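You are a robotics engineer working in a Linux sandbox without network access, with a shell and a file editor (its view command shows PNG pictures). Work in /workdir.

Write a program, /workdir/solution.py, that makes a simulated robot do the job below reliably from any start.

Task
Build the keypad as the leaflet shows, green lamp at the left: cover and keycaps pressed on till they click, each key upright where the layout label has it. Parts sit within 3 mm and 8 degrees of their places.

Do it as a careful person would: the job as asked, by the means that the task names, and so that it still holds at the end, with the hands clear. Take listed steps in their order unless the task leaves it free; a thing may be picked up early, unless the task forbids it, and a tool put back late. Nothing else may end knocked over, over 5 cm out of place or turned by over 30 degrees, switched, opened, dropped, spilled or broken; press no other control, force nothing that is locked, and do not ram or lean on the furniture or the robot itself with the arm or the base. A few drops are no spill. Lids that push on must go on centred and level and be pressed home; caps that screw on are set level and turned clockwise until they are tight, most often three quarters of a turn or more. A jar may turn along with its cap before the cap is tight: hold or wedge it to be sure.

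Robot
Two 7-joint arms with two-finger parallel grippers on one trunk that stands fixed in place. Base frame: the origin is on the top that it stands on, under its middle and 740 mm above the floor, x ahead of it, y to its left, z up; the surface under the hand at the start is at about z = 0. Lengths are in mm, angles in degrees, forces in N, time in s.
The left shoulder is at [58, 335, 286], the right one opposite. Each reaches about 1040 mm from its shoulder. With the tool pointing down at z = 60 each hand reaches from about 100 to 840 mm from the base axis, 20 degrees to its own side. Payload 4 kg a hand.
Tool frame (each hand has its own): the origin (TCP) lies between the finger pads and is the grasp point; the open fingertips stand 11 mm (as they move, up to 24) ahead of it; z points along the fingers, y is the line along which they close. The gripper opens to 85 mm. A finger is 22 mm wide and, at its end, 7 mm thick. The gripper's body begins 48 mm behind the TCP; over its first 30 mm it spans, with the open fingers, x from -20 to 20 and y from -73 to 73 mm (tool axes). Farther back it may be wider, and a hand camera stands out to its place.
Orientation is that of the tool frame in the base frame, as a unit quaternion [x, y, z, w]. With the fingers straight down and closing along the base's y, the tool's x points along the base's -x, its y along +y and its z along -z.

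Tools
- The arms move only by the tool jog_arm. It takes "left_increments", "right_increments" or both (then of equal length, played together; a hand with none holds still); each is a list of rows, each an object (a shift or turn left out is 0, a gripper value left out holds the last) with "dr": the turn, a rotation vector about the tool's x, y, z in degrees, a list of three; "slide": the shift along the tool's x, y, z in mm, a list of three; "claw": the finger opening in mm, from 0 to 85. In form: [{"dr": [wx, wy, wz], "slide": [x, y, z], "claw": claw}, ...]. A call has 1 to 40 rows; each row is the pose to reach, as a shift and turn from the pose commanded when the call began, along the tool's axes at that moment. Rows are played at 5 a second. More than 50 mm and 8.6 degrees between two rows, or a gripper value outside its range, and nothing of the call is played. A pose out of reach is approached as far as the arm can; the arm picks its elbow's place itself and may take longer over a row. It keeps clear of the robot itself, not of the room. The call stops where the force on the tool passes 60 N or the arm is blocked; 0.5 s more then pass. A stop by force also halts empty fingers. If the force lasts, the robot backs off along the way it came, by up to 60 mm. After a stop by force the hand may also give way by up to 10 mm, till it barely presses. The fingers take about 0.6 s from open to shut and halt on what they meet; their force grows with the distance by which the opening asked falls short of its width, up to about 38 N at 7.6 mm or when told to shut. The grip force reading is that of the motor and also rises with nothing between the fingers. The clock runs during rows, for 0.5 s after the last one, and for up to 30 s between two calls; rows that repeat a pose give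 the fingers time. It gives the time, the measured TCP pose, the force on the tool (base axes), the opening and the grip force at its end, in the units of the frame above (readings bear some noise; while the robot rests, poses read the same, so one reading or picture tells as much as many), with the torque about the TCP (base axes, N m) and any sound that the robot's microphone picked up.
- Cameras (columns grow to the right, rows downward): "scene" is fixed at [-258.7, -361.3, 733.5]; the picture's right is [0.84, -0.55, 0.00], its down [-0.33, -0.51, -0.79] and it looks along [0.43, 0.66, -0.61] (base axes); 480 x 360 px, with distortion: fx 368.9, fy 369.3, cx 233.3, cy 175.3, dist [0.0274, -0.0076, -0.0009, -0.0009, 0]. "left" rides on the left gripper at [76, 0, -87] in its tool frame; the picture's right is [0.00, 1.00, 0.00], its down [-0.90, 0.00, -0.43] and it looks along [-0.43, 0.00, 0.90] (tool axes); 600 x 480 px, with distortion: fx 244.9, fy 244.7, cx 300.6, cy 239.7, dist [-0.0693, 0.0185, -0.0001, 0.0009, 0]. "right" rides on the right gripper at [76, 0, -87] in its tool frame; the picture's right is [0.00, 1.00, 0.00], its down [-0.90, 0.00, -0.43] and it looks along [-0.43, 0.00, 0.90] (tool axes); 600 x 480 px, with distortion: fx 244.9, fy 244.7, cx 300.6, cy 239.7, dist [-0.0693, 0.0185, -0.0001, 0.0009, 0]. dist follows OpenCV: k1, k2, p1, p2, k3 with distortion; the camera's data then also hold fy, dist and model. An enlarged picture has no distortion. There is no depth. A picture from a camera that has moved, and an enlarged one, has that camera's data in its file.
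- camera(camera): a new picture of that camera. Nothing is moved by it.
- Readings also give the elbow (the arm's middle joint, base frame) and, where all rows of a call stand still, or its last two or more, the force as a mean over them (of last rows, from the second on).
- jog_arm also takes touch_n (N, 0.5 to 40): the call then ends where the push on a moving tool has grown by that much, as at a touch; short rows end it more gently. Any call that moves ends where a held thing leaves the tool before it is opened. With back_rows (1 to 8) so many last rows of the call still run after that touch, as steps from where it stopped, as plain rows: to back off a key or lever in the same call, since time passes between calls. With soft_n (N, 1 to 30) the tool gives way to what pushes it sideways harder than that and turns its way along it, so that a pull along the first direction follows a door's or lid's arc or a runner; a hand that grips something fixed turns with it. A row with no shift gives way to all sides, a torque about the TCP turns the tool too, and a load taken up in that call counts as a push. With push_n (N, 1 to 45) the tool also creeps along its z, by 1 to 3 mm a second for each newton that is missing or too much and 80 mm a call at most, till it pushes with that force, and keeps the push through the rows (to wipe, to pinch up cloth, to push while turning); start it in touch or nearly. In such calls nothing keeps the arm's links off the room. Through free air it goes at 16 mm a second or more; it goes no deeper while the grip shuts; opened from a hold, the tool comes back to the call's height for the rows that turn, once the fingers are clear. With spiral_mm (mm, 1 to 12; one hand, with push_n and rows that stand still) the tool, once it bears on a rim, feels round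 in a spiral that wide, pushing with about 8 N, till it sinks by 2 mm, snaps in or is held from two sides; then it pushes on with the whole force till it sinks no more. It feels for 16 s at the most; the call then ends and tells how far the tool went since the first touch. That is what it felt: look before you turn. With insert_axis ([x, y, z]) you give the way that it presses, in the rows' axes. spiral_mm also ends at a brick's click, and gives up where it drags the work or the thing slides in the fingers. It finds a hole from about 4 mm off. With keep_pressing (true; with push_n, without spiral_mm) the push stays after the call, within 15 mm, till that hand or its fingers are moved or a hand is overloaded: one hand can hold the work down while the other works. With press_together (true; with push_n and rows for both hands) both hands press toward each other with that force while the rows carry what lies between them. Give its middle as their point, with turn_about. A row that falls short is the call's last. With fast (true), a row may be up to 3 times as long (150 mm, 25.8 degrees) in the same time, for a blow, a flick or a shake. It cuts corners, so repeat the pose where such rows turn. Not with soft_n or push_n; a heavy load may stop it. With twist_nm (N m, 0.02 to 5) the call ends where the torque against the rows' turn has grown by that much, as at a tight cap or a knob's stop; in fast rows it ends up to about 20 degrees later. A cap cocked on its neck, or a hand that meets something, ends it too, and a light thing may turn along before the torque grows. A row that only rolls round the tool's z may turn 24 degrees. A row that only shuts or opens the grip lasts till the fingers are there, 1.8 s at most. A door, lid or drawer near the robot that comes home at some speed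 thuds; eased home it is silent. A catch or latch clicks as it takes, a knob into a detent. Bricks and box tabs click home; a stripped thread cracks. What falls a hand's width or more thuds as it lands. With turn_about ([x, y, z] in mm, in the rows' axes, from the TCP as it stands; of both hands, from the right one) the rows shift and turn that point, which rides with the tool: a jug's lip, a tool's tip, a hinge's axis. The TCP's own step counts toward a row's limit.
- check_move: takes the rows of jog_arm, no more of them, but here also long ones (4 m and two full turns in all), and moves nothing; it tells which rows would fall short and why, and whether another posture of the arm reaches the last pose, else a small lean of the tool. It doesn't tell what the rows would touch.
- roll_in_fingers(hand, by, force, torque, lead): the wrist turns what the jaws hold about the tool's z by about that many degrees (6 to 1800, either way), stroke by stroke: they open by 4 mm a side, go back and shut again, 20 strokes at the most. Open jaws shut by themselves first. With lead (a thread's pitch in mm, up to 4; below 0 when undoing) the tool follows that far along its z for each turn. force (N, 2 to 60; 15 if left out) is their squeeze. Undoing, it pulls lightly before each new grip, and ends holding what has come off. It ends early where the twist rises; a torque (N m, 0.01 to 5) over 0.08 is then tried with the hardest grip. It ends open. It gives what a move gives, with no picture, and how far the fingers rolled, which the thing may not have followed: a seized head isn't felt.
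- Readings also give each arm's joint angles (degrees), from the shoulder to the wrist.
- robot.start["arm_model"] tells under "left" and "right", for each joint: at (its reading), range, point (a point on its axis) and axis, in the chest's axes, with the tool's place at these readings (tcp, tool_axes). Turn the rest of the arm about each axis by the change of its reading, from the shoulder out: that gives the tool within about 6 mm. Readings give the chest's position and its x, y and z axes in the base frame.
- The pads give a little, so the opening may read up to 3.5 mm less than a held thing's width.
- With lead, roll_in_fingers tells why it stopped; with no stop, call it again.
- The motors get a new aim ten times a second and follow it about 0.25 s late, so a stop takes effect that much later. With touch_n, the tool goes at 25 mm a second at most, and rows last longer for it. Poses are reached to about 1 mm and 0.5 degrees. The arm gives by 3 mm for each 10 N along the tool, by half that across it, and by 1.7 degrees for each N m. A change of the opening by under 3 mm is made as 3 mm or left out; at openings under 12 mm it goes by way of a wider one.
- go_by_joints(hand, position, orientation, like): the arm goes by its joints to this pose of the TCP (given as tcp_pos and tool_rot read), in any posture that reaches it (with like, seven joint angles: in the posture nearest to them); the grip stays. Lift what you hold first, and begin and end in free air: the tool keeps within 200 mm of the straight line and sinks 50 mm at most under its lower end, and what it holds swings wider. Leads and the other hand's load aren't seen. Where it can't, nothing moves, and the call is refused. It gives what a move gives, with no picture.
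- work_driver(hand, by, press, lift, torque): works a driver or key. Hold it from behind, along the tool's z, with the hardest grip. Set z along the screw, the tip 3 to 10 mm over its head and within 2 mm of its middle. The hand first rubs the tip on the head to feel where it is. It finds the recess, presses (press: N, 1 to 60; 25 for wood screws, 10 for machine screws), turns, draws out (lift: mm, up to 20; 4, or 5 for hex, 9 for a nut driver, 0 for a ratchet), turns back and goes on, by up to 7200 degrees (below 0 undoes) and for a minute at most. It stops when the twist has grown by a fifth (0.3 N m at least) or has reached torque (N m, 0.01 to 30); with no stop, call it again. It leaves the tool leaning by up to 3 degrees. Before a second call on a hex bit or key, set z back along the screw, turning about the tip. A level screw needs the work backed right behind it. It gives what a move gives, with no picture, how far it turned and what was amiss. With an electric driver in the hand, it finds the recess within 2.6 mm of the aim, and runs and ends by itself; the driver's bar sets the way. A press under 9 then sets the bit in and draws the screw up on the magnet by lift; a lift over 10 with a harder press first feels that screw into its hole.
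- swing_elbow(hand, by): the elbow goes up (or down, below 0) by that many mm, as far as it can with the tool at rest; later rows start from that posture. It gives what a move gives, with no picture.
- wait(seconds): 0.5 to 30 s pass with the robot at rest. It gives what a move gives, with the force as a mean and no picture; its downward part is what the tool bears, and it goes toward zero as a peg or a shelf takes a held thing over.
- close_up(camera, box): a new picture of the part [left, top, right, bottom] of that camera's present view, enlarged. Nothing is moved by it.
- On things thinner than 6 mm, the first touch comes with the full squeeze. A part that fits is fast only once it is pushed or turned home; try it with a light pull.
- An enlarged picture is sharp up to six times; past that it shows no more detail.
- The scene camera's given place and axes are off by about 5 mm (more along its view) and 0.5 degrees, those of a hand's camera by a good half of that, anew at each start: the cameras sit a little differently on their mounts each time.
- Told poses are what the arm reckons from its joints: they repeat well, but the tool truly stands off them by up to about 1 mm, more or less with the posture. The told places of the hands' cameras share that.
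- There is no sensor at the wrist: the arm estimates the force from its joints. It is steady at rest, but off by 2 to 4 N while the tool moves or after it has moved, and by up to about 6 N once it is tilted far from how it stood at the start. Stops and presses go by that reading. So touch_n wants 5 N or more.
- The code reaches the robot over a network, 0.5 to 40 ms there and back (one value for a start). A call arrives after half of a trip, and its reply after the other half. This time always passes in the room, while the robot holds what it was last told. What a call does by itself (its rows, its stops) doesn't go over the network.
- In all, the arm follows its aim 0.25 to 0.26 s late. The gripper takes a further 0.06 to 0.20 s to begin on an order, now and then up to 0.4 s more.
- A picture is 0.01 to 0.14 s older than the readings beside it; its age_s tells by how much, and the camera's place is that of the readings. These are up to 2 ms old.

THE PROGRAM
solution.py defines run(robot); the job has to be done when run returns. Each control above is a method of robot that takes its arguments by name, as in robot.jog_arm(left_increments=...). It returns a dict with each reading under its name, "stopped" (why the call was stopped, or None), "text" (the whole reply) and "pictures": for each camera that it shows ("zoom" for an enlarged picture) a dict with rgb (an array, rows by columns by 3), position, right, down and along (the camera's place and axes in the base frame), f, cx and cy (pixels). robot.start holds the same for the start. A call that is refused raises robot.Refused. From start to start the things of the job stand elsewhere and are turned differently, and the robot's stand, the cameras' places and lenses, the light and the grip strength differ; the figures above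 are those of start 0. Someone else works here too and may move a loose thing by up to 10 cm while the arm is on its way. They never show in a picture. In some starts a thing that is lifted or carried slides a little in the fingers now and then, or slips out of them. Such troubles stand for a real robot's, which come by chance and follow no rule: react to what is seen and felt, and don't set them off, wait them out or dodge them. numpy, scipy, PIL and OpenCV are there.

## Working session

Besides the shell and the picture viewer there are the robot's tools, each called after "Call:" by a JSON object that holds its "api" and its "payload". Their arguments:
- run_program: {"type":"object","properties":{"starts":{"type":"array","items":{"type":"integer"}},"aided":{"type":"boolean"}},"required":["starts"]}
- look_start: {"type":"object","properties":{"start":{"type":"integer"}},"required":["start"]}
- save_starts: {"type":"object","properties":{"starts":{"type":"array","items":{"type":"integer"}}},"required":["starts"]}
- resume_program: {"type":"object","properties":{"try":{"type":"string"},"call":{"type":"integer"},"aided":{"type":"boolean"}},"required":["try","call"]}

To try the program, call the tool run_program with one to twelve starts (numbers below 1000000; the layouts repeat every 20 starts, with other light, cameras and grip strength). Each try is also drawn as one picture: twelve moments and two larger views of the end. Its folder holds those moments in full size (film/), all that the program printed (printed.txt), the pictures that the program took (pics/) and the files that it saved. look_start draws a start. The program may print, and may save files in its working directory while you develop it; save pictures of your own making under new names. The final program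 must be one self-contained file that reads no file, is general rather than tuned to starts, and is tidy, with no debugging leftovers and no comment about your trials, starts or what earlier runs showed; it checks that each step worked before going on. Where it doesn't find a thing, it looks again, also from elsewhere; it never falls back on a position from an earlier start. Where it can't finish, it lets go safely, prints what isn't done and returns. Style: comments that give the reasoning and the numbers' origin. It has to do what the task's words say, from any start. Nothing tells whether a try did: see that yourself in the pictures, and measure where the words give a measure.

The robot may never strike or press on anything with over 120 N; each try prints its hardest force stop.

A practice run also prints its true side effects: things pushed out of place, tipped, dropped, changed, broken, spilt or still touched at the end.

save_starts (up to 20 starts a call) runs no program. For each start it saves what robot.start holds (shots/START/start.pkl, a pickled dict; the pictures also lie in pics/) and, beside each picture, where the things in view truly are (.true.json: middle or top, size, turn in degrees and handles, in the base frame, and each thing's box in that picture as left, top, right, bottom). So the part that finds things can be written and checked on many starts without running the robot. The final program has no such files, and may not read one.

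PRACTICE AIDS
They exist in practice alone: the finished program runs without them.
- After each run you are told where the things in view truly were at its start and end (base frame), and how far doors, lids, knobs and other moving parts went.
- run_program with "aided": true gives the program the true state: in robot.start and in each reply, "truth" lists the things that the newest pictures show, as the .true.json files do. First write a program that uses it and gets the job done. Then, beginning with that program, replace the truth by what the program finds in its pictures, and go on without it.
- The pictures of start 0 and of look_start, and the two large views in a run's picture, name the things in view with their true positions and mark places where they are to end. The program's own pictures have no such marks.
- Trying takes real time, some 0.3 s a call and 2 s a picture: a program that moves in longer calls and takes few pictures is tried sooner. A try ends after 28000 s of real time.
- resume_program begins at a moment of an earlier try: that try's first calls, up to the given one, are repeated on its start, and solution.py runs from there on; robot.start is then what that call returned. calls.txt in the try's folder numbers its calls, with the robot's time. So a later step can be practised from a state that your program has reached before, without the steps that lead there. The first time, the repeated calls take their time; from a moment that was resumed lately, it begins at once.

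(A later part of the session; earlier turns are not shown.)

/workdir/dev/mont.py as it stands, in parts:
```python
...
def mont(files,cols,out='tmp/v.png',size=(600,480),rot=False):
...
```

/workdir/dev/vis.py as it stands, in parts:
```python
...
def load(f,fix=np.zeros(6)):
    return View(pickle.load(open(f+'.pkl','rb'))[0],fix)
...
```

```bash
cd /workdir && cat dev/vis.py dev/mont.py && cat solution.py | tail -80
```

```text
import numpy as np, cv2, pickle
from scipy.spatial.transform import Rotation as Rot
from scipy.optimize import least_squares
from scipy.ndimage import map_coordinates
np.set_printoptions(suppress=True,precision=2,linewidth=200)
def Rz(a): return Rot.from_euler('z',a,degrees=True).as_matrix()
class View:
    def __init__(s,pic,fix=np.zeros(6)):
        s.pic=pic; s.rgb=pic['rgb']; s.f=np.array([pic['f'],pic.get('fy',pic['f'])]); s.c=np.array([pic['cx'],pic['cy']])-0.5
        s.dist=np.array(pic.get('dist',np.zeros(5)),float)
        s.R0=Rot.from_matrix(np.c_[pic['right'],pic['down'],pic['along']]).as_matrix(); s.p0=np.array(pic['position'],float)
        s.setfix(fix)
    def setfix(s,fix):
        s.p=s.p0+s.R0@fix[:3]; s.R=s.R0@Rot.from_rotvec(fix[3:6],degrees=True).as_matrix()
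    def project(s,P):
        Q=(np.asarray(P,float)-s.p)@s.R
        z=np.maximum(Q[...,2],1e-3)
        x=Q[...,0]/z; y=Q[...,1]/z
        k1,k2,p1,p2,k3=s.dist
        r2=np.minimum(x*x+y*y,4); g=1+k1*r2+k2*r2*r2+k3*r2**3
        return np.stack([x*g+2*p1*x*y+p2*(r2+2*x*x),y*g+p1*(r2+2*y*y)+2*p2*x*y],-1)*s.f+s.c
    def rays(s,uv):
        K=np.array([[s.f[0],0,s.c[0]],[0,s.f[1],s.c[1]],[0,0,1]])
        xy=cv2.undistortPointsIter(np.asarray(uv,float).reshape(-1,1,2),K,s.dist,None,None,(3,30,1e-9)).reshape(-1,2)
        return np.c_[xy,np.ones(len(xy))]@s.R.T
    def plane(s,uv,z):
        d=s.rays(uv); return s.p+d*((z-s.p[2])/d[:,2])[:,None]
    def top(s,centre,size,res,yaw=0):
        """picture: right = -y (robot's right), up = +x"""
        w,h=int(size[0]/res),int(size[1]/res)
        u,v=np.meshgrid((np.arange(w)-(w-1)/2)*res,(np.arange(h)-(h-1)/2)*res)
        P=np.stack([-v,-u,0*u],-1)@Rz(yaw).T+centre
        uv=s.project(P).astype(np.float32)
        return cv2.remap(s.rgb,uv[...,0],uv[...,1],cv2.INTER_CUBIC)
def load(f,fix=np.zeros(6)):
    return View(pickle.load(open(f+'.pkl','rb'))[0],fix)
def save(f,im): cv2.imwrite(f,im[:,:,::-1])
def grid(im,res,step=10):
    im=im.copy(); h,w=im.shape[:2]
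    for k in range(-30,31):
        u=int(round((w-1)/2+k*step/res)); v=int(round((h-1)/2+k*step/res))
        col=(255,0,0) if k==0 else (255,0,255)
        if 0<=u<w: im[::3,u]=col; cv2.putText(im,str(k*step),(u+1,10),0,0.35,(255,255,0))
        if 0<=v<h: im[v,::3]=col; cv2.putText(im,str(-k*step),(1,v-1),0,0.35,(255,255,0))
    return im
from scipy.ndimage import gaussian_filter1d
def seg(a,b,step=3.0,trim=1.5):
    """points along a->b; the face lies to the left (anticlockwise outlines). rows: P(3), T(3)"""
    a,b=np.array(a,float),np.array(b,float); L=np.linalg.norm(b-a); t=(b-a)/L
    n=max(2,int((L-2*trim)/step)+1)
    return a,b,n,trim
def sample(segs,counts=None):
    out=[];cs=[]
    for i,(a,b,n,trim) in enumerate(segs):
        if counts is not None: n=counts[i]
        L=np.linalg.norm(b-a); t=(b-a)/L
        s=np.linspace(trim,L-trim,n)
        out.append(np.c_[a+s[:,None]*t,np.tile(t,(n,1))]); cs.append(n)
    return np.vstack(out),cs
def rect(x0,x1,y0,y1,z,**k):
    c=[(x0,y0,z),(x1,y0,z),(x1,y1,z),(x0,y1,z)]
    return [seg(c[i],c[(i+1)%4],**k) for i in range(4)]
def circle(x,y,z,r,n=12,hole=False):
    a=np.arange(n+1)*2*np.pi/n*(-1 if hole else 1)
    r=r/np.cos(np.pi/n)
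    c=np.c_[x+r*np.cos(a),y+r*np.sin(a),z+0*a]
    L=np.linalg.norm(c[1]-c[0])
    return [(c[i],c[i+1],1,L/2) for i in range(n)]
def place(E,pose):
    R=Rz(pose[3]); 
    if len(pose)>4: R=R@Rot.from_euler('xy',pose[4:6],degrees=True).as_matrix()
    return np.c_[E[:,:3]@R.T+pose[:3],E[:,3:]@R.T]
def find_edges(v,E,reach,tol=0.25):
    p=v.project(E[:,:3]); t=v.project(E[:,:3]+0.5*E[:,3:])-p; t/=np.linalg.norm(t,axis=1)[:,None]+1e-9
    n=np.c_[-t[:,1],t[:,0]]   # outward
    scale=v.f[0]/np.maximum((E[:,:3]-v.p)@v.R[:,2],1)
    h,w=v.rgb.shape[:2]
    r=max(2.0,reach*np.median(scale)); 
    s=np.arange(-np.ceil(r*2)-8,np.ceil(r*2)+9)*0.5
    ok=(p[:,0]>r+4)&(p[:,0]<w-r-5)&(p[:,1]>r+4)&(p[:,1]<h-r-5)
    if ok.sum()<3: return p,n,scale,ok&False
    img=v.rgb.astype(np.float32); prof=0
    for k in (-1,0,1):
        uv=(p[:,None]+s[None,:,None]*n[:,None]+k*t[:,None]).astype(np.float32)
        prof=prof+cv2.remap(img,uv[...,0],uv[...,1],cv2.INTER_LINEAR)/3
    g=np.linalg.norm(gaussian_filter1d(prof,1.5,axis=1,order=1),axis=2)
    ref=np.median(prof[ok,:6].reshape(-1,3),axis=0)
    like=np.exp(-(np.linalg.norm(np.roll(prof,5,1)-ref,axis=2)/(tol*np.linalg.norm(ref)+10))**2)
    peak=(g>=np.roll(g,1,1))&(g>np.roll(g,-1,1))&(np.abs(s)<=r)
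    sc=g*like*peak*np.exp(-0.5*(s/r)**2)
    j=np.clip(sc.argmax(1),1,len(s)-2); i=np.arange(len(j))
    a,b,c=g[i,j-1],g[i,j],g[i,j+1]
    off=s[j]+0.5*np.clip(0.5*(a-c)/np.minimum(a-2*b+c,-1e-6),-1,1)
    ok&=(sc[i,j]>1.0)&(like[i,j]>0.3)
    return p+off[:,None]*n,n,scale,ok
def fit(views,model,x0,free,reaches=(4,2,1,0.7),verbose=True,fs=0.15):
    """model(par,view)-> list of seg groups and pose.  par dict"""
    par=dict(x0)
    for reach in reaches:
        obs=[]
        fix=np.array([par.get('f%d'%i,0) for i in range(6)])
        for v in views:
            v.setfix(fix)
            for gi,(segs,pose) in enumerate(model(par,v)):
                E,cs=sample(segs)
                q,n,sc,ok=find_edges(v,place(E,pose),reach)
                obs.append((v,gi,cs,q,n,sc,ok))
        def res(x,split=False):
            p=dict(par); p.update(zip(free,x)); out=[]
            fix=np.array([p.get('f%d'%i,0) for i in range(6)]); last=None
            for v,gi,cs,q,n,sc,ok in obs:
                if v is not last: v.setfix(fix); G=model(p,v); last=v
                if not ok.any(): out.append(np.zeros(0)); continue
                E=place(sample(G[gi][0],cs)[0],G[gi][1])
                out.append((((v.project(E[:,:3])-q)*n).sum(1)/sc)[ok])
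            return out if split else np.concatenate(out)
        r=least_squares(res,[par[k] for k in free],loss='cauchy',f_scale=max(fs,reach/6),max_nfev=12,diff_step=None)
        par.update(zip(free,r.x))
        if verbose: print(reach,len(r.fun),'med',np.median(np.abs(r.fun)).round(3))
    if verbose: print({k:round(float(par[k]),2) for k in free})
    return par,obs,res(r.x,True)
def overlay(v,groups,k=2,obs=None):
    im=cv2.resize(v.rgb,None,fx=k,fy=k,interpolation=cv2.INTER_CUBIC)
    for segs,pose in groups:
        for p in v.project(place(sample(segs)[0],pose)[:,:3]):
            cv2.circle(im,(int((p[0]+0.5)*k),int((p[1]+0.5)*k)),1,(255,0,255),-1)
    return im
import sys
from PIL import Image
def mont(files,cols,out='tmp/v.png',size=(600,480),rot=False):
    rows=(len(files)+cols-1)//cols
    W=Image.new('RGB',(cols*size[0],rows*size[1]))
    for i,f in enumerate(files):
        im=Image.open(f).convert('RGB')
        s=min(size[0]/im.width,size[1]/im.height)
        im=im.resize((int(im.width*s),int(im.height*s)),Image.LANCZOS)
        if rot: im=im.rotate(180)
        W.paste(im,((i%cols)*size[0],(i//cols)*size[1]))
    W.save(out)
if __name__=='__main__':
    a=sys.argv
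    mont([a[3]+'/'+n+'.png' for n in a[4:]],abs(int(a[2])),a[1],rot=int(a[2])<0)
import numpy as np, cv2, pickle
from scipy.spatial.transform import Rotation as Rot
np.set_printoptions(suppress=True,precision=2,linewidth=200)
DOWN = np.array([[-1.,0,0],[0,1,0],[0,0,-1]])
def Rz(a): return Rot.from_euler('z',a,degrees=True).as_matrix()
def Ry(a): return Rot.from_euler('y',a,degrees=True).as_matrix()
def Rx(a): return Rot.from_euler('x',a,degrees=True).as_matrix()
def ori(a): return Rz(a[0])@DOWN@Ry(a[1])
def tip(w): return np.interp(w,[0,18,30,49,56,70,85],[24.2,24.3,23.5,21.3,19.8,16.3,10.8])
class Arm:
    def __init__(s,robot,h):
        s.r=robot; s.h=h; s.last=robot.start
        s.p,s.R=s.pose(); s.a=np.array([0.,0.])
        s.a[0]=np.degrees(np.arctan2(-s.R[1,0],-s.R[0,0]))
    def pose(s):
        return np.array(s.last[s.h+'_tcp_pos'],float),Rot.from_quat(s.last[s.h+'_tool_rot']).as_matrix()
    def go(s,p=None,yaw=None,pitch=None,claw=None,step=45,hold=0,z=None,**kw):
        h=s.h
        p=s.p.copy() if p is None else np.array(p,float)
        if z is not None: p[2]=z
        a=np.array([s.a[0] if yaw is None else yaw,s.a[1] if pitch is None else pitch],float)
        n=int(max(1,np.ceil(np.linalg.norm(p-s.p)/step),np.ceil(np.linalg.norm(a-s.a)/8)))
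        way=[(s.p+(p-s.p)*(i+1)/n,s.a+(a-s.a)*(i+1)/n) for i in range(n)]
        way+=way[-1:]*hold
        for k in range(0,len(way),40):
            rows=[{'slide':(s.R.T@(q-s.p)).tolist(),'dr':Rot.from_matrix(s.R.T@ori(b)).as_rotvec(degrees=True).tolist()} for q,b in way[k:k+40]]
            if claw is not None:
                for r in rows: r['claw']=claw
            s.last=s.r.jog_arm(**{h+'_increments':rows},**kw)
            s.p,s.a=way[k:k+40][-1]; s.R=ori(s.a)
            if s.last['stopped'] or 'push_n' in kw:
                s.p=s.pose()[0]; break
        s.pr('go %s %s'%(p,a))
        return s.last
    def pr(s,tag):
        q,Q=s.pose(); h=s.h
        extra=[l for l in s.last['text'].split('\n') if not l.startswith(('left','right','chest','time','stopped'))]
        print(h[0],tag,'->',q,'aerr',Rot.from_matrix(Q@s.R.T).as_rotvec(degrees=True),'F',s.last[h+'_force'],'M',s.last[h+'_moment'],'w',s.last[h+'_width'],s.last[h+'_grasp_force'],'t',s.last['time'],(s.last['stopped'] or '')[:70],extra or '')
    def snap(s,name,at=None,w=None):
        h=s.h
        if at is None: r=s.r.camera(camera=h); pic=r['pictures'][h]
        else:
            q,Q=s.pose(); c=dict(position=q+Q@[76,0,-87.],right=Q@[0,1.,0],down=Q@[-.9026,0,-.4305],along=Q@[-.4305,0,.9026],f=245,cx=300,cy=240,dist=[-.07,.018,0,0,0])
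            r=s.r.close_up(camera=h,box=zbox(c,at,w)); pic=r['pictures']['zoom']
        cv2.imwrite(name+'.png',pic['rgb'][:,:,::-1])
        pickle.dump((pic,r.get('truth'),{k:v for k,v in s.last.items() if k!='pictures'}),open(name+'.pkl','wb'))
        return r
def project(pic,P):
    P=np.atleast_2d(np.array(P,float))-pic['position']
    x=P@pic['right']/(P@pic['along']); y=P@pic['down']/(P@pic['along'])
    k1,k2,p1,p2,k3=pic.get('dist',np.zeros(5))
    r2=x*x+y*y; g=1+k1*r2+k2*r2*r2+k3*r2**3
    xd=x*g+2*p1*x*y+p2*(r2+2*x*x); yd=y*g+p1*(r2+2*y*y)+2*p2*x*y
    return np.c_[pic['cx']+pic['f']*xd,pic['cy']+pic.get('fy',pic['f'])*yd]
def zbox(pic,P,w):
    u,v=project(pic,P)[0]
    h=w*0.8
    u=np.clip(u,w/2,600-w/2); v=np.clip(v,h/2,480-h/2)
    return [int(u-w/2),int(v-h/2),int(u+w/2),int(v+h/2)]
def look_at(P,yaw,pitch,dist):
    """TCP such that camera's ray 12 deg above its axis hits P at dist"""
    R=ori([yaw,pitch]); a=np.radians(25.5-14)
    d=R@np.array([-np.sin(a),0,np.cos(a)])
    return np.array(P,float)-d*dist-R@np.array([76,0,-87.])
def run(robot):
    L=Arm(robot,'left'); L.p=L.pose()[0]; L.a=np.array([-180.,-15]); L.R=ori(L.a)
    L.pr=lambda tag: None
    def st(t):
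        r=L.last; print(t,r['left_tcp_pos'],r['left_force'],r.get('heard'),(r['stopped'] or '')[:10])
    def tr(r): print('   ',[(t['name'][-5:],t['centre'],t['tilt']) for t in r['truth'] if t['centre'][2]>15])
    for x,y,fast in ((272.4,337.5,1),(272.4,337.5,0),(276.2,337.5,1),(272.4,418.5,0),(272.4,256.5,0)):
        L.go(z=70); L.go([x,y,70]); L.go(z=61,hold=1); L.go(z=54,step=0.7,touch_n=6); st('touch'); z0=L.p[2]
        for d in ((7,12,-5) if fast else (7,12,6,0,-5)):
            L.go(z=z0-d,step=30 if fast and d<0 else 1.5,hold=1); st(d)
    L.go(z=80); tr(L.snap('e'))
```

View /workdir/start0/pics/000_scene.png

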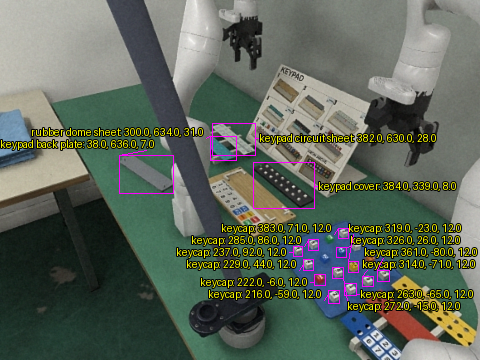

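```bash
cd /workdir && ls runs/002_start0 runs/003_start0 runs/005_start0 runs/008_start0 runs/010_start0 runs/022_start0 | head -150; python3 - <<'E'
import pickle,json
s=pickle.load(open('shots/0/start.pkl','rb'))
print(s.keys())
print(s['text'])
print({k:(v if k!='rgb' else v.shape) for k,v in s['pictures']['left'].items()})
print(s['arm_model'])
t=json.load(open('shots/0/pics/000_scene.true.json'))
for x in t['things']: print(x)
E
```

```text
runs/002_start0:
a0.pkl
a0.png
a1.pkl
a1.png
a2.pkl
a2.png
a3.pkl
a3.png
calls.txt
film
film.png
pics
printed.txt
solution.py

runs/003_start0:
a0.pkl
a0.png
a1.pkl
a1.png
a2.pkl
a2.png
a3.pkl
a3.png
a4.pkl
a4.png
a5.pkl
a5.png
c0.pkl
c0.png
c1.pkl
c1.png
calls.txt
film
film.png
j0.pkl
j0.png
j1.pkl
j1.png
k0.pkl
k0.png
l0.pkl
l0.png
l1.pkl
l1.png
l2.pkl
l2.png
l3.pkl
l3.png
l4.pkl
l4.png
l5.pkl
l5.png
m0.pkl
m0.png
m1.pkl
m1.png
m2.pkl
m2.png
p0.pkl
p0.png
p1.pkl
p1.png
pics
printed.txt
r0.pkl
r0.png
r1.pkl
r1.png
solution.py

runs/005_start0:
calls.txt
film
film.png
g0.pkl
g0.png
g0a.pkl
g0a.png
g0b.pkl
g0b.png
g1.pkl
g1.png
g1a.pkl
g1a.png
g1b.pkl
g1b.png
g2.pkl
g2.png
g2a.pkl
g2a.png
g2b.pkl
g2b.png
g3.pkl
g3.png
g3a.pkl
g3a.png
g3b.pkl
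g3b.png
g4.pkl
g4.png
g4a.pkl
g4a.png
g4b.pkl
g4b.png
g5.pkl
g5.png
g5a.pkl
g5a.png
g5b.pkl
g5b.png
g6.pkl
g6.png
g6a.pkl
g6a.png
g6b.pkl
g6b.png
g7.pkl
g7.png
g7a.pkl
g7a.png
g7b.pkl
g7b.png
p0.pkl
p0.png
p0a.pkl
p0a.png
p0b.pkl
p0b.png
p1.pkl
p1.png
p1a.pkl
p1a.png
p1b.pkl
p1b.png
p2.pkl
p2.png
p2a.pkl
p2a.png
p2b.pkl
p2b.png
pics
printed.txt
r0.pkl
r0.png
r0a.pkl
r0a.png
r0b.pkl
r0b.png
dict_keys(['stopped', 'text', 'time', 'left_tcp_pos', 'left_tool_rot', 'left_force', 'left_moment', 'left_width', 'left_grasp_force', 'left_joint angles', 'left_elbow', 'right_tcp_pos', 'right_tool_rot', 'right_force', 'right_moment', 'right_width', 'right_grasp_force', 'right_joint angles', 'right_elbow', 'chest position', 'chest axes', 'pictures', 'arm_model'])
time: 0.0
left_tcp_pos: [423.6, 621.7, 308.1]
left_tool_rot: [0.0, 1.0, 0.0, 0.0]
left_force: [0.0, 0.0, 0.0]
left_moment: [0.0, 0.0, 0.0]
left_width: 85.1
left_grasp_force: 0.1
left_joint angles: [-23.4, 22.5, 23.6, 79.4, -9.0, 80.0, -133.0]
left_elbow: [207.2, 400.1, 674.0]
right_tcp_pos: [376.4, 5.5, 316.7]
right_tool_rot: [0.001, 1.0, 0.0, 0.001]
right_force: [0.0, 0.0, 0.0]
right_moment: [0.0, 0.0, 0.0]
right_width: 85.1
right_grasp_force: 0.0
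right_joint angles: [46.7, 21.0, 0.2, 78.5, -0.1, 80.4, 133.5]
right_elbow: [167.1, -224.1, 679.0]
chest position: [0.1, -0.0, 285.7]
chest axes: [[1.0, -0.0002, 0.0], [0.0002, 1.0, 0.0], [0.0, 0.0, 1.0]]
{'position': array([347.1, 621.8, 394.5]), 'right': array([9.e-04, 1.e+00, 8.e-04]), 'down': array([ 0.9024, -0.0012,  0.4308]), 'along': array([ 4.308e-01,  3.000e-04, -9.024e-01]), 'f': 244.9, 'cx': 300.6, 'cy': 239.7, 'fy': 244.7, 'dist': array([-0.0693,  0.0185, -0.0001,  0.0009,  0.    ]), 'model': 'radial', 'age_s': 0.024, 'rgb': (480, 600, 3)}
{'left': {'at': [-23.42, 22.46, 23.59, 79.43, -8.96, 79.96, -132.99], 'range': [[-175.0, 175.0], [-126.0, 126.0], [-175.0, 175.0], [2.0, 145.0], [-175.0, 175.0], [-117.0, 117.0], [-175.0, 175.0]], 'point': [[60.0, 330.0, -128.3], [57.9, 334.9, 0.0], [129.1, 372.7, 194.5], [207.3, 400.3, 387.9], [351.9, 545.9, 350.5], [423.2, 622.0, 332.0], [423.3, 621.8, 164.6]], 'axis': [[0.0, 0.0, -1.0], [-0.3975, 0.9176, 0.0], [0.3506, 0.1519, 0.9241], [-0.7036, 0.6939, 0.1529], [0.6719, 0.7198, -0.1746], [-0.7311, 0.6823, -0.0005], [0.0001, -0.0006, -1.0]], 'slides': [False, False, False, False, False, False, False], 'tcp': [423.3, 621.7, 22.5], 'tool_axes': [[-1.0, 0.0006, -0.0001], [0.0006, 1.0, -0.0006], [0.0001, -0.0006, -1.0]]}, 'right': {'at': [46.72, 21.04, 0.24, 78.53, -0.06, 80.37, 133.48], 'range': [[-175.0, 175.0], [-126.0, 126.0], [-175.0, 175.0], [2.0, 145.0], [-175.0, 175.0], [-117.0, 117.0], [-175.0, 175.0]], 'point': [[60.0, -330.0, -128.3], [63.9, -333.7, 0.0], [120.3, -283.1, 196.4], [167.5, -223.7, 392.7], [304.4, -70.3, 358.1], [376.2, 5.6, 340.5], [376.2, 5.8, 173.0]], 'axis': [[0.0, 0.0, 1.0], [-0.728, 0.6856, 0.0], [-0.2461, -0.2613, -0.9334], [-0.7253, 0.6884, -0.0015], [-0.679, -0.715, 0.1662], [-0.7252, 0.6885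, -0.0005], [-0.001, -0.0004, 1.0]], 'slides': [False, False, False, False, False, False, False], 'tcp': [376.4, 5.8, 31.0], 'tool_axes': [[-1.0, 0.0007, -0.001], [0.0007, 1.0, 0.0004], [0.001, 0.0004, -1.0]]}}
{'name': 'keypad back plate', 'centre': [38.0, 636.0, 7.0], 'size': [248.0, 56.0, 15.0], 'yaw': 105.0, 'tilt': 0, 'foot_top_z': [0.0, 15.0], 'box': [119, 155, 173, 193]}
{'name': 'keypad circuit sheet', 'centre': [382.0, 630.0, 28.0], 'size': [229.0, 49.0, 1.0], 'yaw': -91.0, 'tilt': 0, 'foot_top_z': [28.0, 29.0], 'box': [212, 123, 255, 155]}
{'name': 'rubber dome sheet', 'centre': [300.0, 634.0, 31.0], 'size': [229.0, 49.0, 6.0], 'yaw': -89.0, 'tilt': 0, 'foot_top_z': [28.0, 34.0], 'box': [210, 136, 236, 160]}
{'name': 'keypad cover', 'centre': [384.0, 339.0, 8.0], 'size': [236.0, 56.0, 16.0], 'yaw': -89.0, 'tilt': 0, 'foot_top_z': [0.0, 16.0], 'box': [253, 162, 314, 208]}
{'name': 'keycap', 'centre': [263.0, -65.0, 12.0], 'size': [18.0, 18.0, 15.0], 'yaw': -99.0, 'tilt': 0, 'foot_top_z': [4.0, 19.0], 'box': [344, 283, 356, 295]}
{'name': 'keycap', 'centre': [216.0, -59.0, 12.0], 'size': [18.0, 18.0, 15.0], 'yaw': -93.0, 'tilt': 0, 'foot_top_z': [4.0, 19.0], 'box': [328, 290, 339, 303]}
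{'name': 'keycap', 'centre': [314.0, -71.0, 12.0], 'size': [18.0, 18.0, 15.0], 'yaw': -96.0, 'tilt': 0, 'foot_top_z': [4.0, 19.0], 'box': [362, 276, 373, 286]}
{'name': 'keycap', 'centre': [229.0, 44.0, 12.0], 'size': [18.0, 18.0, 15.0], 'yaw': -101.0, 'tilt': 0, 'foot_top_z': [4.0, 19.0], 'box': [303, 259, 313, 270]}
{'name': 'keycap', 'centre': [361.0, -80.0, 12.0], 'size': [18.0, 18.0, 15.0], 'yaw': -96.0, 'tilt': 0, 'foot_top_z': [4.0, 19.0], 'box': [377, 270, 389, 281]}
{'name': 'keycap', 'centre': [326.0, 26.0, 12.0], 'size': [18.0, 18.0, 15.0], 'yaw': -93.0, 'tilt': 0, 'foot_top_z': [4.0, 19.0], 'box': [336, 247, 346, 257]}
{'name': 'keycap', 'centre': [319.0, -23.0, 12.0], 'size': [18.0, 18.0, 15.0], 'yaw': -95.0, 'tilt': 0, 'foot_top_z': [4.0, 19.0], 'box': [348, 261, 358, 272]}
{'name': 'keycap', 'centre': [222.0, -6.0, 12.0], 'size': [18.0, 18.0, 15.0], 'yaw': -99.0, 'tilt': 0, 'foot_top_z': [4.0, 19.0], 'box': [314, 274, 325, 285]}
{'name': 'keycap', 'centre': [285.0, 86.0, 12.0], 'size': [18.0, 18.0, 15.0], 'yaw': -94.0, 'tilt': 0, 'foot_top_z': [4.0, 19.0], 'box': [308, 239, 318, 250]}
{'name': 'keycap', 'centre': [383.0, 71.0, 12.0], 'size': [18.0, 18.0, 15.0], 'yaw': -95.0, 'tilt': 0, 'foot_top_z': [4.0, 19.0], 'box': [338, 228, 348, 238]}
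{'name': 'keycap', 'centre': [272.0, -15.0, 12.0], 'size': [18.0, 18.0, 15.0], 'yaw': -102.0, 'tilt': 0, 'foot_top_z': [4.0, 19.0], 'box': [332, 267, 343, 278]}
{'name': 'keycap', 'centre': [237.0, 92.0, 12.0], 'size': [18.0, 18.0, 15.0], 'yaw': -98.0, 'tilt': 0, 'foot_top_z': [4.0, 19.0], 'box': [293, 246, 302, 256]}
```

```bash
cd /workdir && ls runs/008_start0 runs/010_start0 runs/022_start0 runs/006_start0 runs/019_start0 runs/018_start0 runs/017_start0| grep -v pkl | tr '\n' ' '; python3 dev/mont.py tmp/v.png -3 runs/003_start0 a0 a1 a2 a3 a4 a5; cat runs/003_start0/solution.py | tail -40
```

```text
runs/006_start0: calls.txt circ0.png circ1.png circ2.png circ3.png circ4.png circ5.png cover0.png cover1.png cover2.png cover3.png cover4.png cover5.png dome0.png dome1.png dome2.png dome3.png dome4.png dome5.png film film.png pics plate0.png plate1.png plate2.png plate3.png plate4.png plate5.png printed.txt solution.py  runs/008_start0: calls.txt film film.png j0.png j1.png j2.png j3.png lf0.png lf1.png pics printed.txt s0.png s1.png s2.png s3.png s4.png solution.py t0.png t1.png t2.png t3.png t4.png t5.png  runs/010_start0: calls.txt circ0.png circ1.png circ2.png circ3.png circ4.png circ5.png dome0.png dome1.png dome2.png dome3.png dome4.png dome5.png end.png film film.png pics plate0.png plate1.png plate2.png plate3.png plate4.png plate5.png printed.txt solution.py  runs/017_start0: a.png b.png c.png calls.txt d.png e.png film film.png pics printed.txt solution.py  runs/018_start0: a.png b.png c.png calls.txt film film.png pics printed.txt solution.py  runs/019_start0: a.png b.png c.png calls.txt d.png e.png f.png film film.png g.png pics printed.txt solution.py  runs/022_start0: calls.txt film film.png k0a.png k0b.png k0c.png k1a.png k1b.png k1c.png k1d.png k2a.png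 k2b.png k2c.png pics printed.txt solution.py def project(pic,P):
    P=np.atleast_2d(np.array(P,float))-pic['position']
    x=P@pic['right']/(P@pic['along']); y=P@pic['down']/(P@pic['along'])
    k1,k2,p1,p2,k3=pic.get('dist',np.zeros(5))
    r2=x*x+y*y; g=1+k1*r2+k2*r2*r2+k3*r2**3
    xd=x*g+2*p1*x*y+p2*(r2+2*x*x); yd=y*g+p1*(r2+2*y*y)+2*p2*x*y
    return np.c_[pic['cx']+pic['f']*xd,pic['cy']+pic.get('fy',pic['f'])*yd]
def zbox(pic,P,w):
    u,v=project(pic,P)[0]
    h=w*0.8
    u=np.clip(u,w/2,600-w/2); v=np.clip(v,h/2,480-h/2)
    return [int(u-w/2),int(v-h/2),int(u+w/2),int(v+h/2)]
def run(robot):
    b=Bot(robot)
    b.go('left',[380,350,330],down(0))
    b.go('left',[380,350,210],down(0,-30))
    b.snap('left','a0')
    for i,(u,v) in enumerate([(200,100),(300,100),(400,100),(200,190),(300,190),(400,190)]):
        b.snap('left',f'l{i}',[u-65,v-52,u+65,v+52])
    b.go('left',[400,350,290],down(0,-30))
    b.snap('left','a1')
    for i,(u,v) in enumerate([(200,230),(300,230),(400,230)]):
        b.snap('left',f'm{i}',[u-65,v-52,u+65,v+52])
    b.go('left',[300,350,150],down(0,0))
    p=b.snap('left','a2')['pictures']['left']
    b.snap('left','j0',zbox(p,[290,460,15],120))
    b.snap('left','j1',zbox(p,[290,230,15],120))
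    b.snap('left','c0',zbox(p,[384,420,15],120))
    b.snap('left','c1',zbox(p,[384,250,15],120))
    b.go('left',[340,630,150],down(0,0))
    p=b.snap('left','a3')['pictures']['left']
    b.snap('left','r0',zbox(p,[340,720,25],200))
    b.snap('left','r1',zbox(p,[340,540,25],200))
    b.go('left',[80,636,150],down(0,0))
    p=b.snap('left','a4')['pictures']['left']
    b.snap('left','p0',zbox(p,[10,740,5],130))
    b.snap('left','p1',zbox(p,[64,540,5],130))
    b.go('right',[330,0,130],down(0,0))
    p=b.snap('right','a5')['pictures']['right']
    b.snap('right','k0',zbox(p,[300,0,15],120))
```

View /workdir/tmp/v.png

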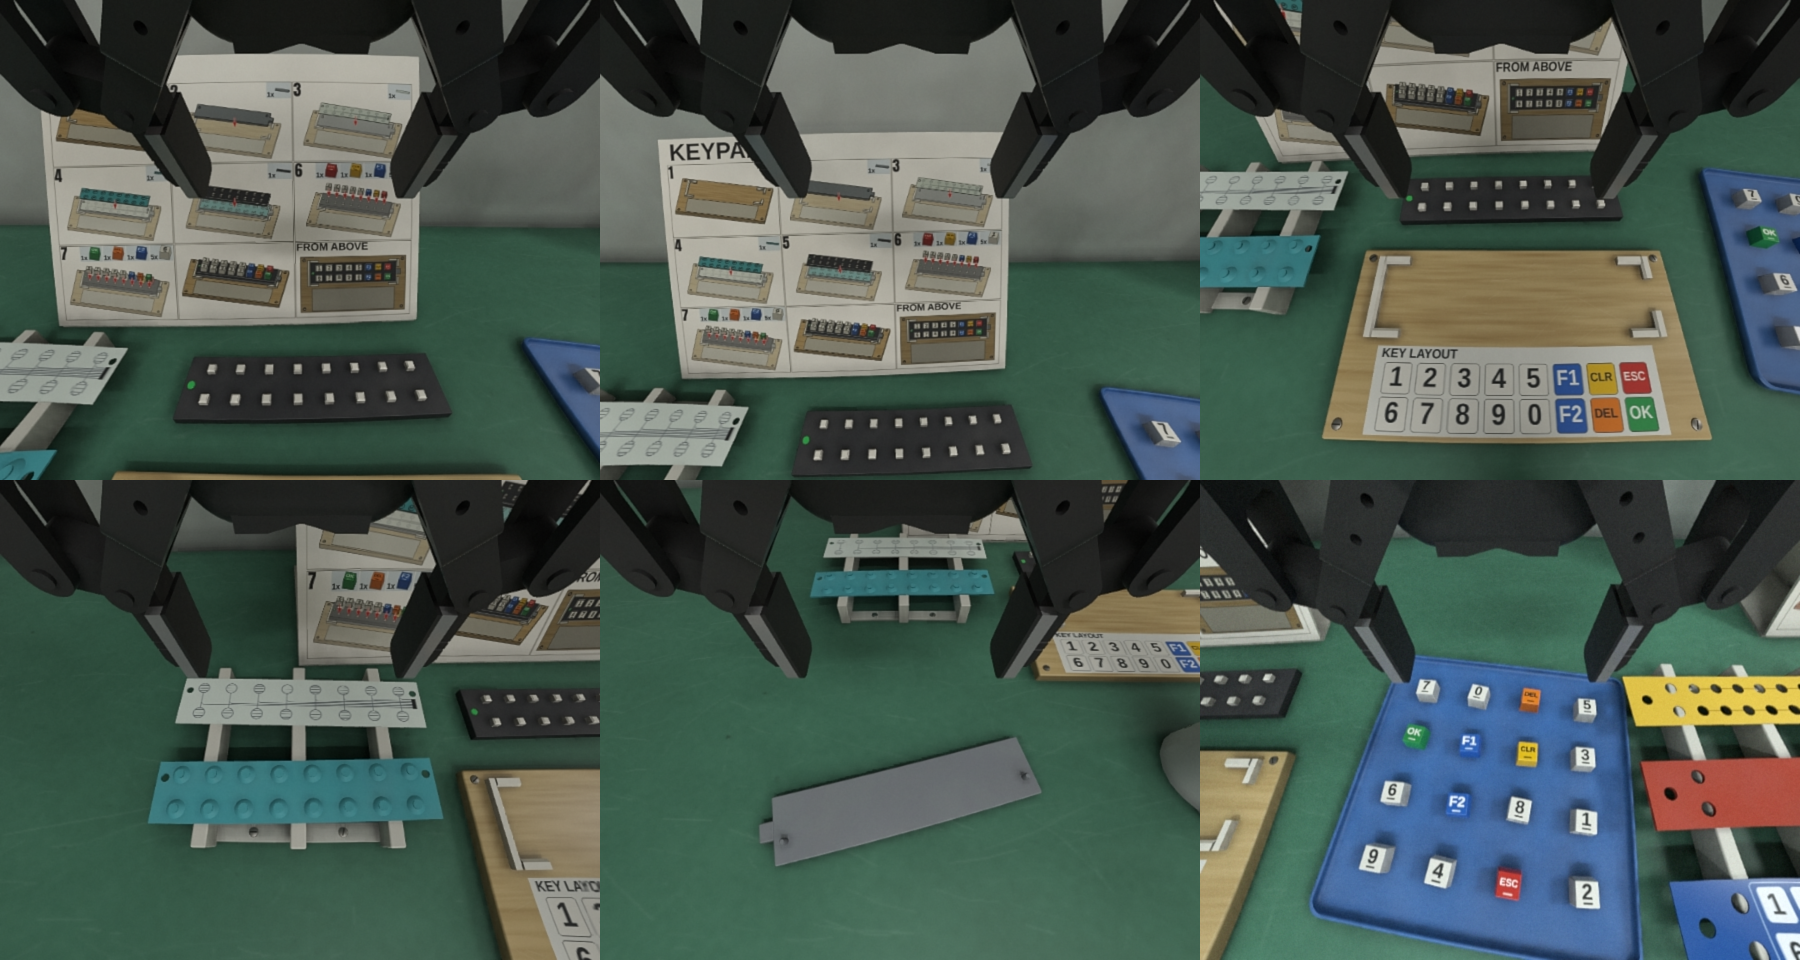

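```bash
cd /workdir && python3 dev/mont.py tmp/v.png 3 runs/010_start0 plate0 plate2 plate4 circ0 circ2 circ4 ; python3 - <<'E'
import sys; sys.path.insert(0,'dev')
from mont import mont
mont(['runs/018_start0/a.png','runs/018_start0/c.png','runs/019_start0/b.png','runs/019_start0/c.png','runs/022_start0/k0a.png','runs/022_start0/k0b.png'],3,'tmp/v2.png')
E
tail -45 runs/010_start0/solution.py; tail -22 runs/018_start0/solution.py; tail -25 runs/019_start0/solution.py; tail -25 runs/022_start0/solution.py
```

```text
    return [int(u-w/2),int(v-h/2),int(u+w/2),int(v+h/2)]
def look_at(P,yaw,pitch,dist):
    """TCP such that camera's ray 12 deg above its axis hits P at dist"""
    R=ori([yaw,pitch]); a=np.radians(25.5-14)
    d=R@np.array([-np.sin(a),0,np.cos(a)])
    return np.array(P,float)-d*dist-R@np.array([76,0,-87.])
def run(robot):
    L=Arm(robot,'left'); R=Arm(robot,'right')
    R.go([350,-300,330],-90); R.go([180,-660,330],-180)
    J=np.array([274.98,337.7,0])
    def settle(p):
        for i in range(2):
            e=np.array(p)-L.pose()[0]
            if np.abs(e[:2]).max()<0.3: break
            L.go(L.p+[e[0],e[1],0],hold=1)
    def job(name,c,a,u,pitch,zlow,w0,w1,wid,zplace,rise):
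        # zlow: height of lowest fingertip corner
        yaw=a-180
        if yaw-np.degrees(np.arctan2(c[1]-330,c[0]-60))<-355: yaw+=360
        t=np.radians(pitch); drop=tip(wid)*np.cos(t)+11*abs(np.sin(t))
        off=ori([yaw,pitch])@[0,0,tip(wid)]; off[2]=0
        g=np.array([*c,0])+Rz(a)@[u,0,0]-off
        zgrip=zlow+drop
        L.go(z=150); L.go(g+[0,0,150],yaw,pitch,claw=w0)
        L.go(g+[0,0,zgrip+25]); L.go(g+[0,0,zgrip],step=8,hold=1); settle(g+[0,0,zgrip])
        L.snap(name+'0')
        L.go(claw=w1,hold=3)
        L.snap(name+'1')
        L.go(z=zgrip+10,step=5); L.go(z=100)
        L.snap(name+'2')
        t=J+Rz(-90-a)@(g-[*c,0])
        if name=='plate': L.go([300,520,100],(yaw-270)/2)
        else: L.go([340,400,100],-270)
        L.go(t+[0,0,100],-270)
        L.go(z=zplace+drop+rise,step=20,hold=1); settle(t)
        L.snap(name+'3')
        L.go(z=zplace+drop-2,step=0.7,touch_n=6)
        L.snap(name+'4')
        L.go(claw=w0-6,hold=2)
        L.go(z=zplace+drop+15,step=5); L.go(z=130)
        L.snap(name+'5')
    job('plate',(39.84,629.93),104.52,55,-20,1.5,70,45,56,13.5,12)
    job('circ',(381.96,630.45),-91,42,-22,24,64,46,49,20,12)
    job('dome',(300.25,634.47),-88.96,42,-22,24,64,46,49,20,12)
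    L.go([330,300,150],-270,0); L.snap('end')
    P=np.atleast_2d(np.array(P,float))-pic['position']
    x=P@pic['right']/(P@pic['along']); y=P@pic['down']/(P@pic['along'])
    k1,k2,p1,p2,k3=pic.get('dist',np.zeros(5))
    r2=x*x+y*y; g=1+k1*r2+k2*r2*r2+k3*r2**3
    xd=x*g+2*p1*x*y+p2*(r2+2*x*x); yd=y*g+p1*(r2+2*y*y)+2*p2*x*y
    return np.c_[pic['cx']+pic['f']*xd,pic['cy']+pic.get('fy',pic['f'])*yd]
def zbox(pic,P,w):
    u,v=project(pic,P)[0]
    h=w*0.8
    u=np.clip(u,w/2,600-w/2); v=np.clip(v,h/2,480-h/2)
    return [int(u-w/2),int(v-h/2),int(u+w/2),int(v+h/2)]
def look_at(P,yaw,pitch,dist):
    """TCP such that camera's ray 12 deg above its axis hits P at dist"""
    R=ori([yaw,pitch]); a=np.radians(25.5-14)
    d=R@np.array([-np.sin(a),0,np.cos(a)])
    return np.array(P,float)-d*dist-R@np.array([76,0,-87.])
def dome(r): return [(t['centre'],t['yaw'],t['tilt'],t['foot_top_z']) for t in r['truth'] if 'dome' in t['name'] or 'circ' in t['name']]
def run(robot):
    L=Arm(robot,'left'); L.p=np.array([275.34,286.9,58]); L.a=np.array([-270.,-22]); L.R=ori(L.a)
    L.go([275.6,286.4,50.3],step=2,hold=1); print(dome(L.snap('a')))
    L.go(claw=62,hold=2); print(dome(L.snap('b')))
    L.go(z=70); print(dome(L.snap('c')))
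    return np.array(P,float)-d*dist-R@np.array([76,0,-87.])
def tr(r,n): return [(t['centre'],t['yaw'],t['tilt'],t['foot_top_z']) for t in r['truth'] if n in t['name']]
def run(robot):
    L=Arm(robot,'left'); L.p=np.array([275.6,286.4,70]); L.a=np.array([-270.,-22]); L.R=ori(L.a)
    J=np.array([274.9,337.6,0])
    def settle(p):
        for i in range(2):
            e=np.array(p)-L.pose()[0]
            if np.abs(e[:2]).max()<0.3: break
            L.go(L.p+[e[0],e[1],0],hold=1)
    L.go(z=110); L.go([384,300,110],claw=70); L.go(z=70); c=tr(L.snap('a'),'cover'); print(c)
    c,a=((383.69,338.88),-88.72) if c[0][0][0]==384 else (c[0][0][:2],c[0][1])
    u=42; pitch=-22; t=np.radians(pitch); drop=tip(56)*np.cos(t)+11*abs(np.sin(t))
    off=ori([a-180,pitch])@[0,0,tip(56)]; off[2]=0
    g=np.array([*c,0])+Rz(a)@[u,0,0]-off
    L.go(g+[0,0,70],a-180); L.go(g+[0,0,drop+2],step=8,hold=1); settle(g)
    L.go(claw=45,hold=3); print(tr(L.snap('b'),'cover'))
    L.go(z=40,step=5); L.go(z=80)
    t=J+Rz(-90-a)@(g-[*c,0])
    L.go(t+[0,0,80],-270); L.go(z=drop+2+34,hold=1); settle(t); print(tr(L.snap('c'),'cover'))
    L.go(z=drop+2+17,step=0.7,touch_n=6); print(tr(L.snap('d'),'cover'))
    L.go(claw=64,hold=2); print(tr(L.snap('e'),'cover'))
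    L.go(z=90); L.go([290,337,90],-180,-15,claw=0); L.go([300,410,70]); L.snap('f',J+[11,108,22],160)
    o=ori([-180,-15])@[0,0,24.2]
    L.go(J+[0,0,70]-o*[1,1,0],hold=1); L.snap('g')
        pitch=-12; t=np.radians(pitch); drop=tip(17)*np.cos(t)+11*abs(np.sin(t))
        off=ori([a-90,pitch])@[0,0,tip(17)-4]; off[2]=0
        g=np.array([*c,0])-off
        L.go(z=90); L.go(g+[0,0,90],a-90,pitch,claw=32); L.go(g+[0,0,drop+8],hold=1,step=20); settle(g)
        L.go(claw=0,hold=3); st('grip'); L.go(z=90)
        s=J+Rz(-90)@[(col-3.5)*27,13.5-27*row,0]
        t=s+Rz(-90-a)@(g-[*c,0])+[*err,0]
        L.go(t+[0,0,90],-180); L.go(z=drop+4+40,hold=1); settle(t); tr(L.snap(n+'a',s+[0,0,40],150),s)
        L.go(z=drop+4+28,step=0.7,touch_n=5); st('touch'); tr(L.snap(n+'b',s+[0,0,40],150),s); z0=L.p[2]
        if mode=='hold':
            for d in (2,4,6,8,10,12):
                L.go(z=z0-d,step=1,hold=1); st(d)
                if L.last.get('heard'): break
            L.go(z=L.pose()[0][2],step=2,hold=1); st('back')
        L.go(claw=23,hold=2); st('open'); L.go(z=L.p[2]+20,step=5); st('up'); tr(L.snap(n+'c',s+[0,0,40],150),s)
        if mode=='tip':
            L.go(claw=0,hold=2); L.go(s+[-4,0,78],hold=1); L.go(z=68,step=0.7,touch_n=5); st('touch'); z0=L.p[2]
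            for d in (2,4,6,8,10,12):
                L.go(z=z0-d,step=1,hold=1); st(d)
                if L.last.get('heard'): break
            L.go(z=85,step=3); st('up'); tr(L.snap(n+'d',s+[0,0,40],150),s)
    key('k0',(285,86),-94,0,0,(0,0),'hold')
    key('k1',(237,92),-98,1,0,(0,0),'tip')
    key('k2',(326,26),-93,2,0,(1.5,1.5),'hold')
    L.go(z=100)
```

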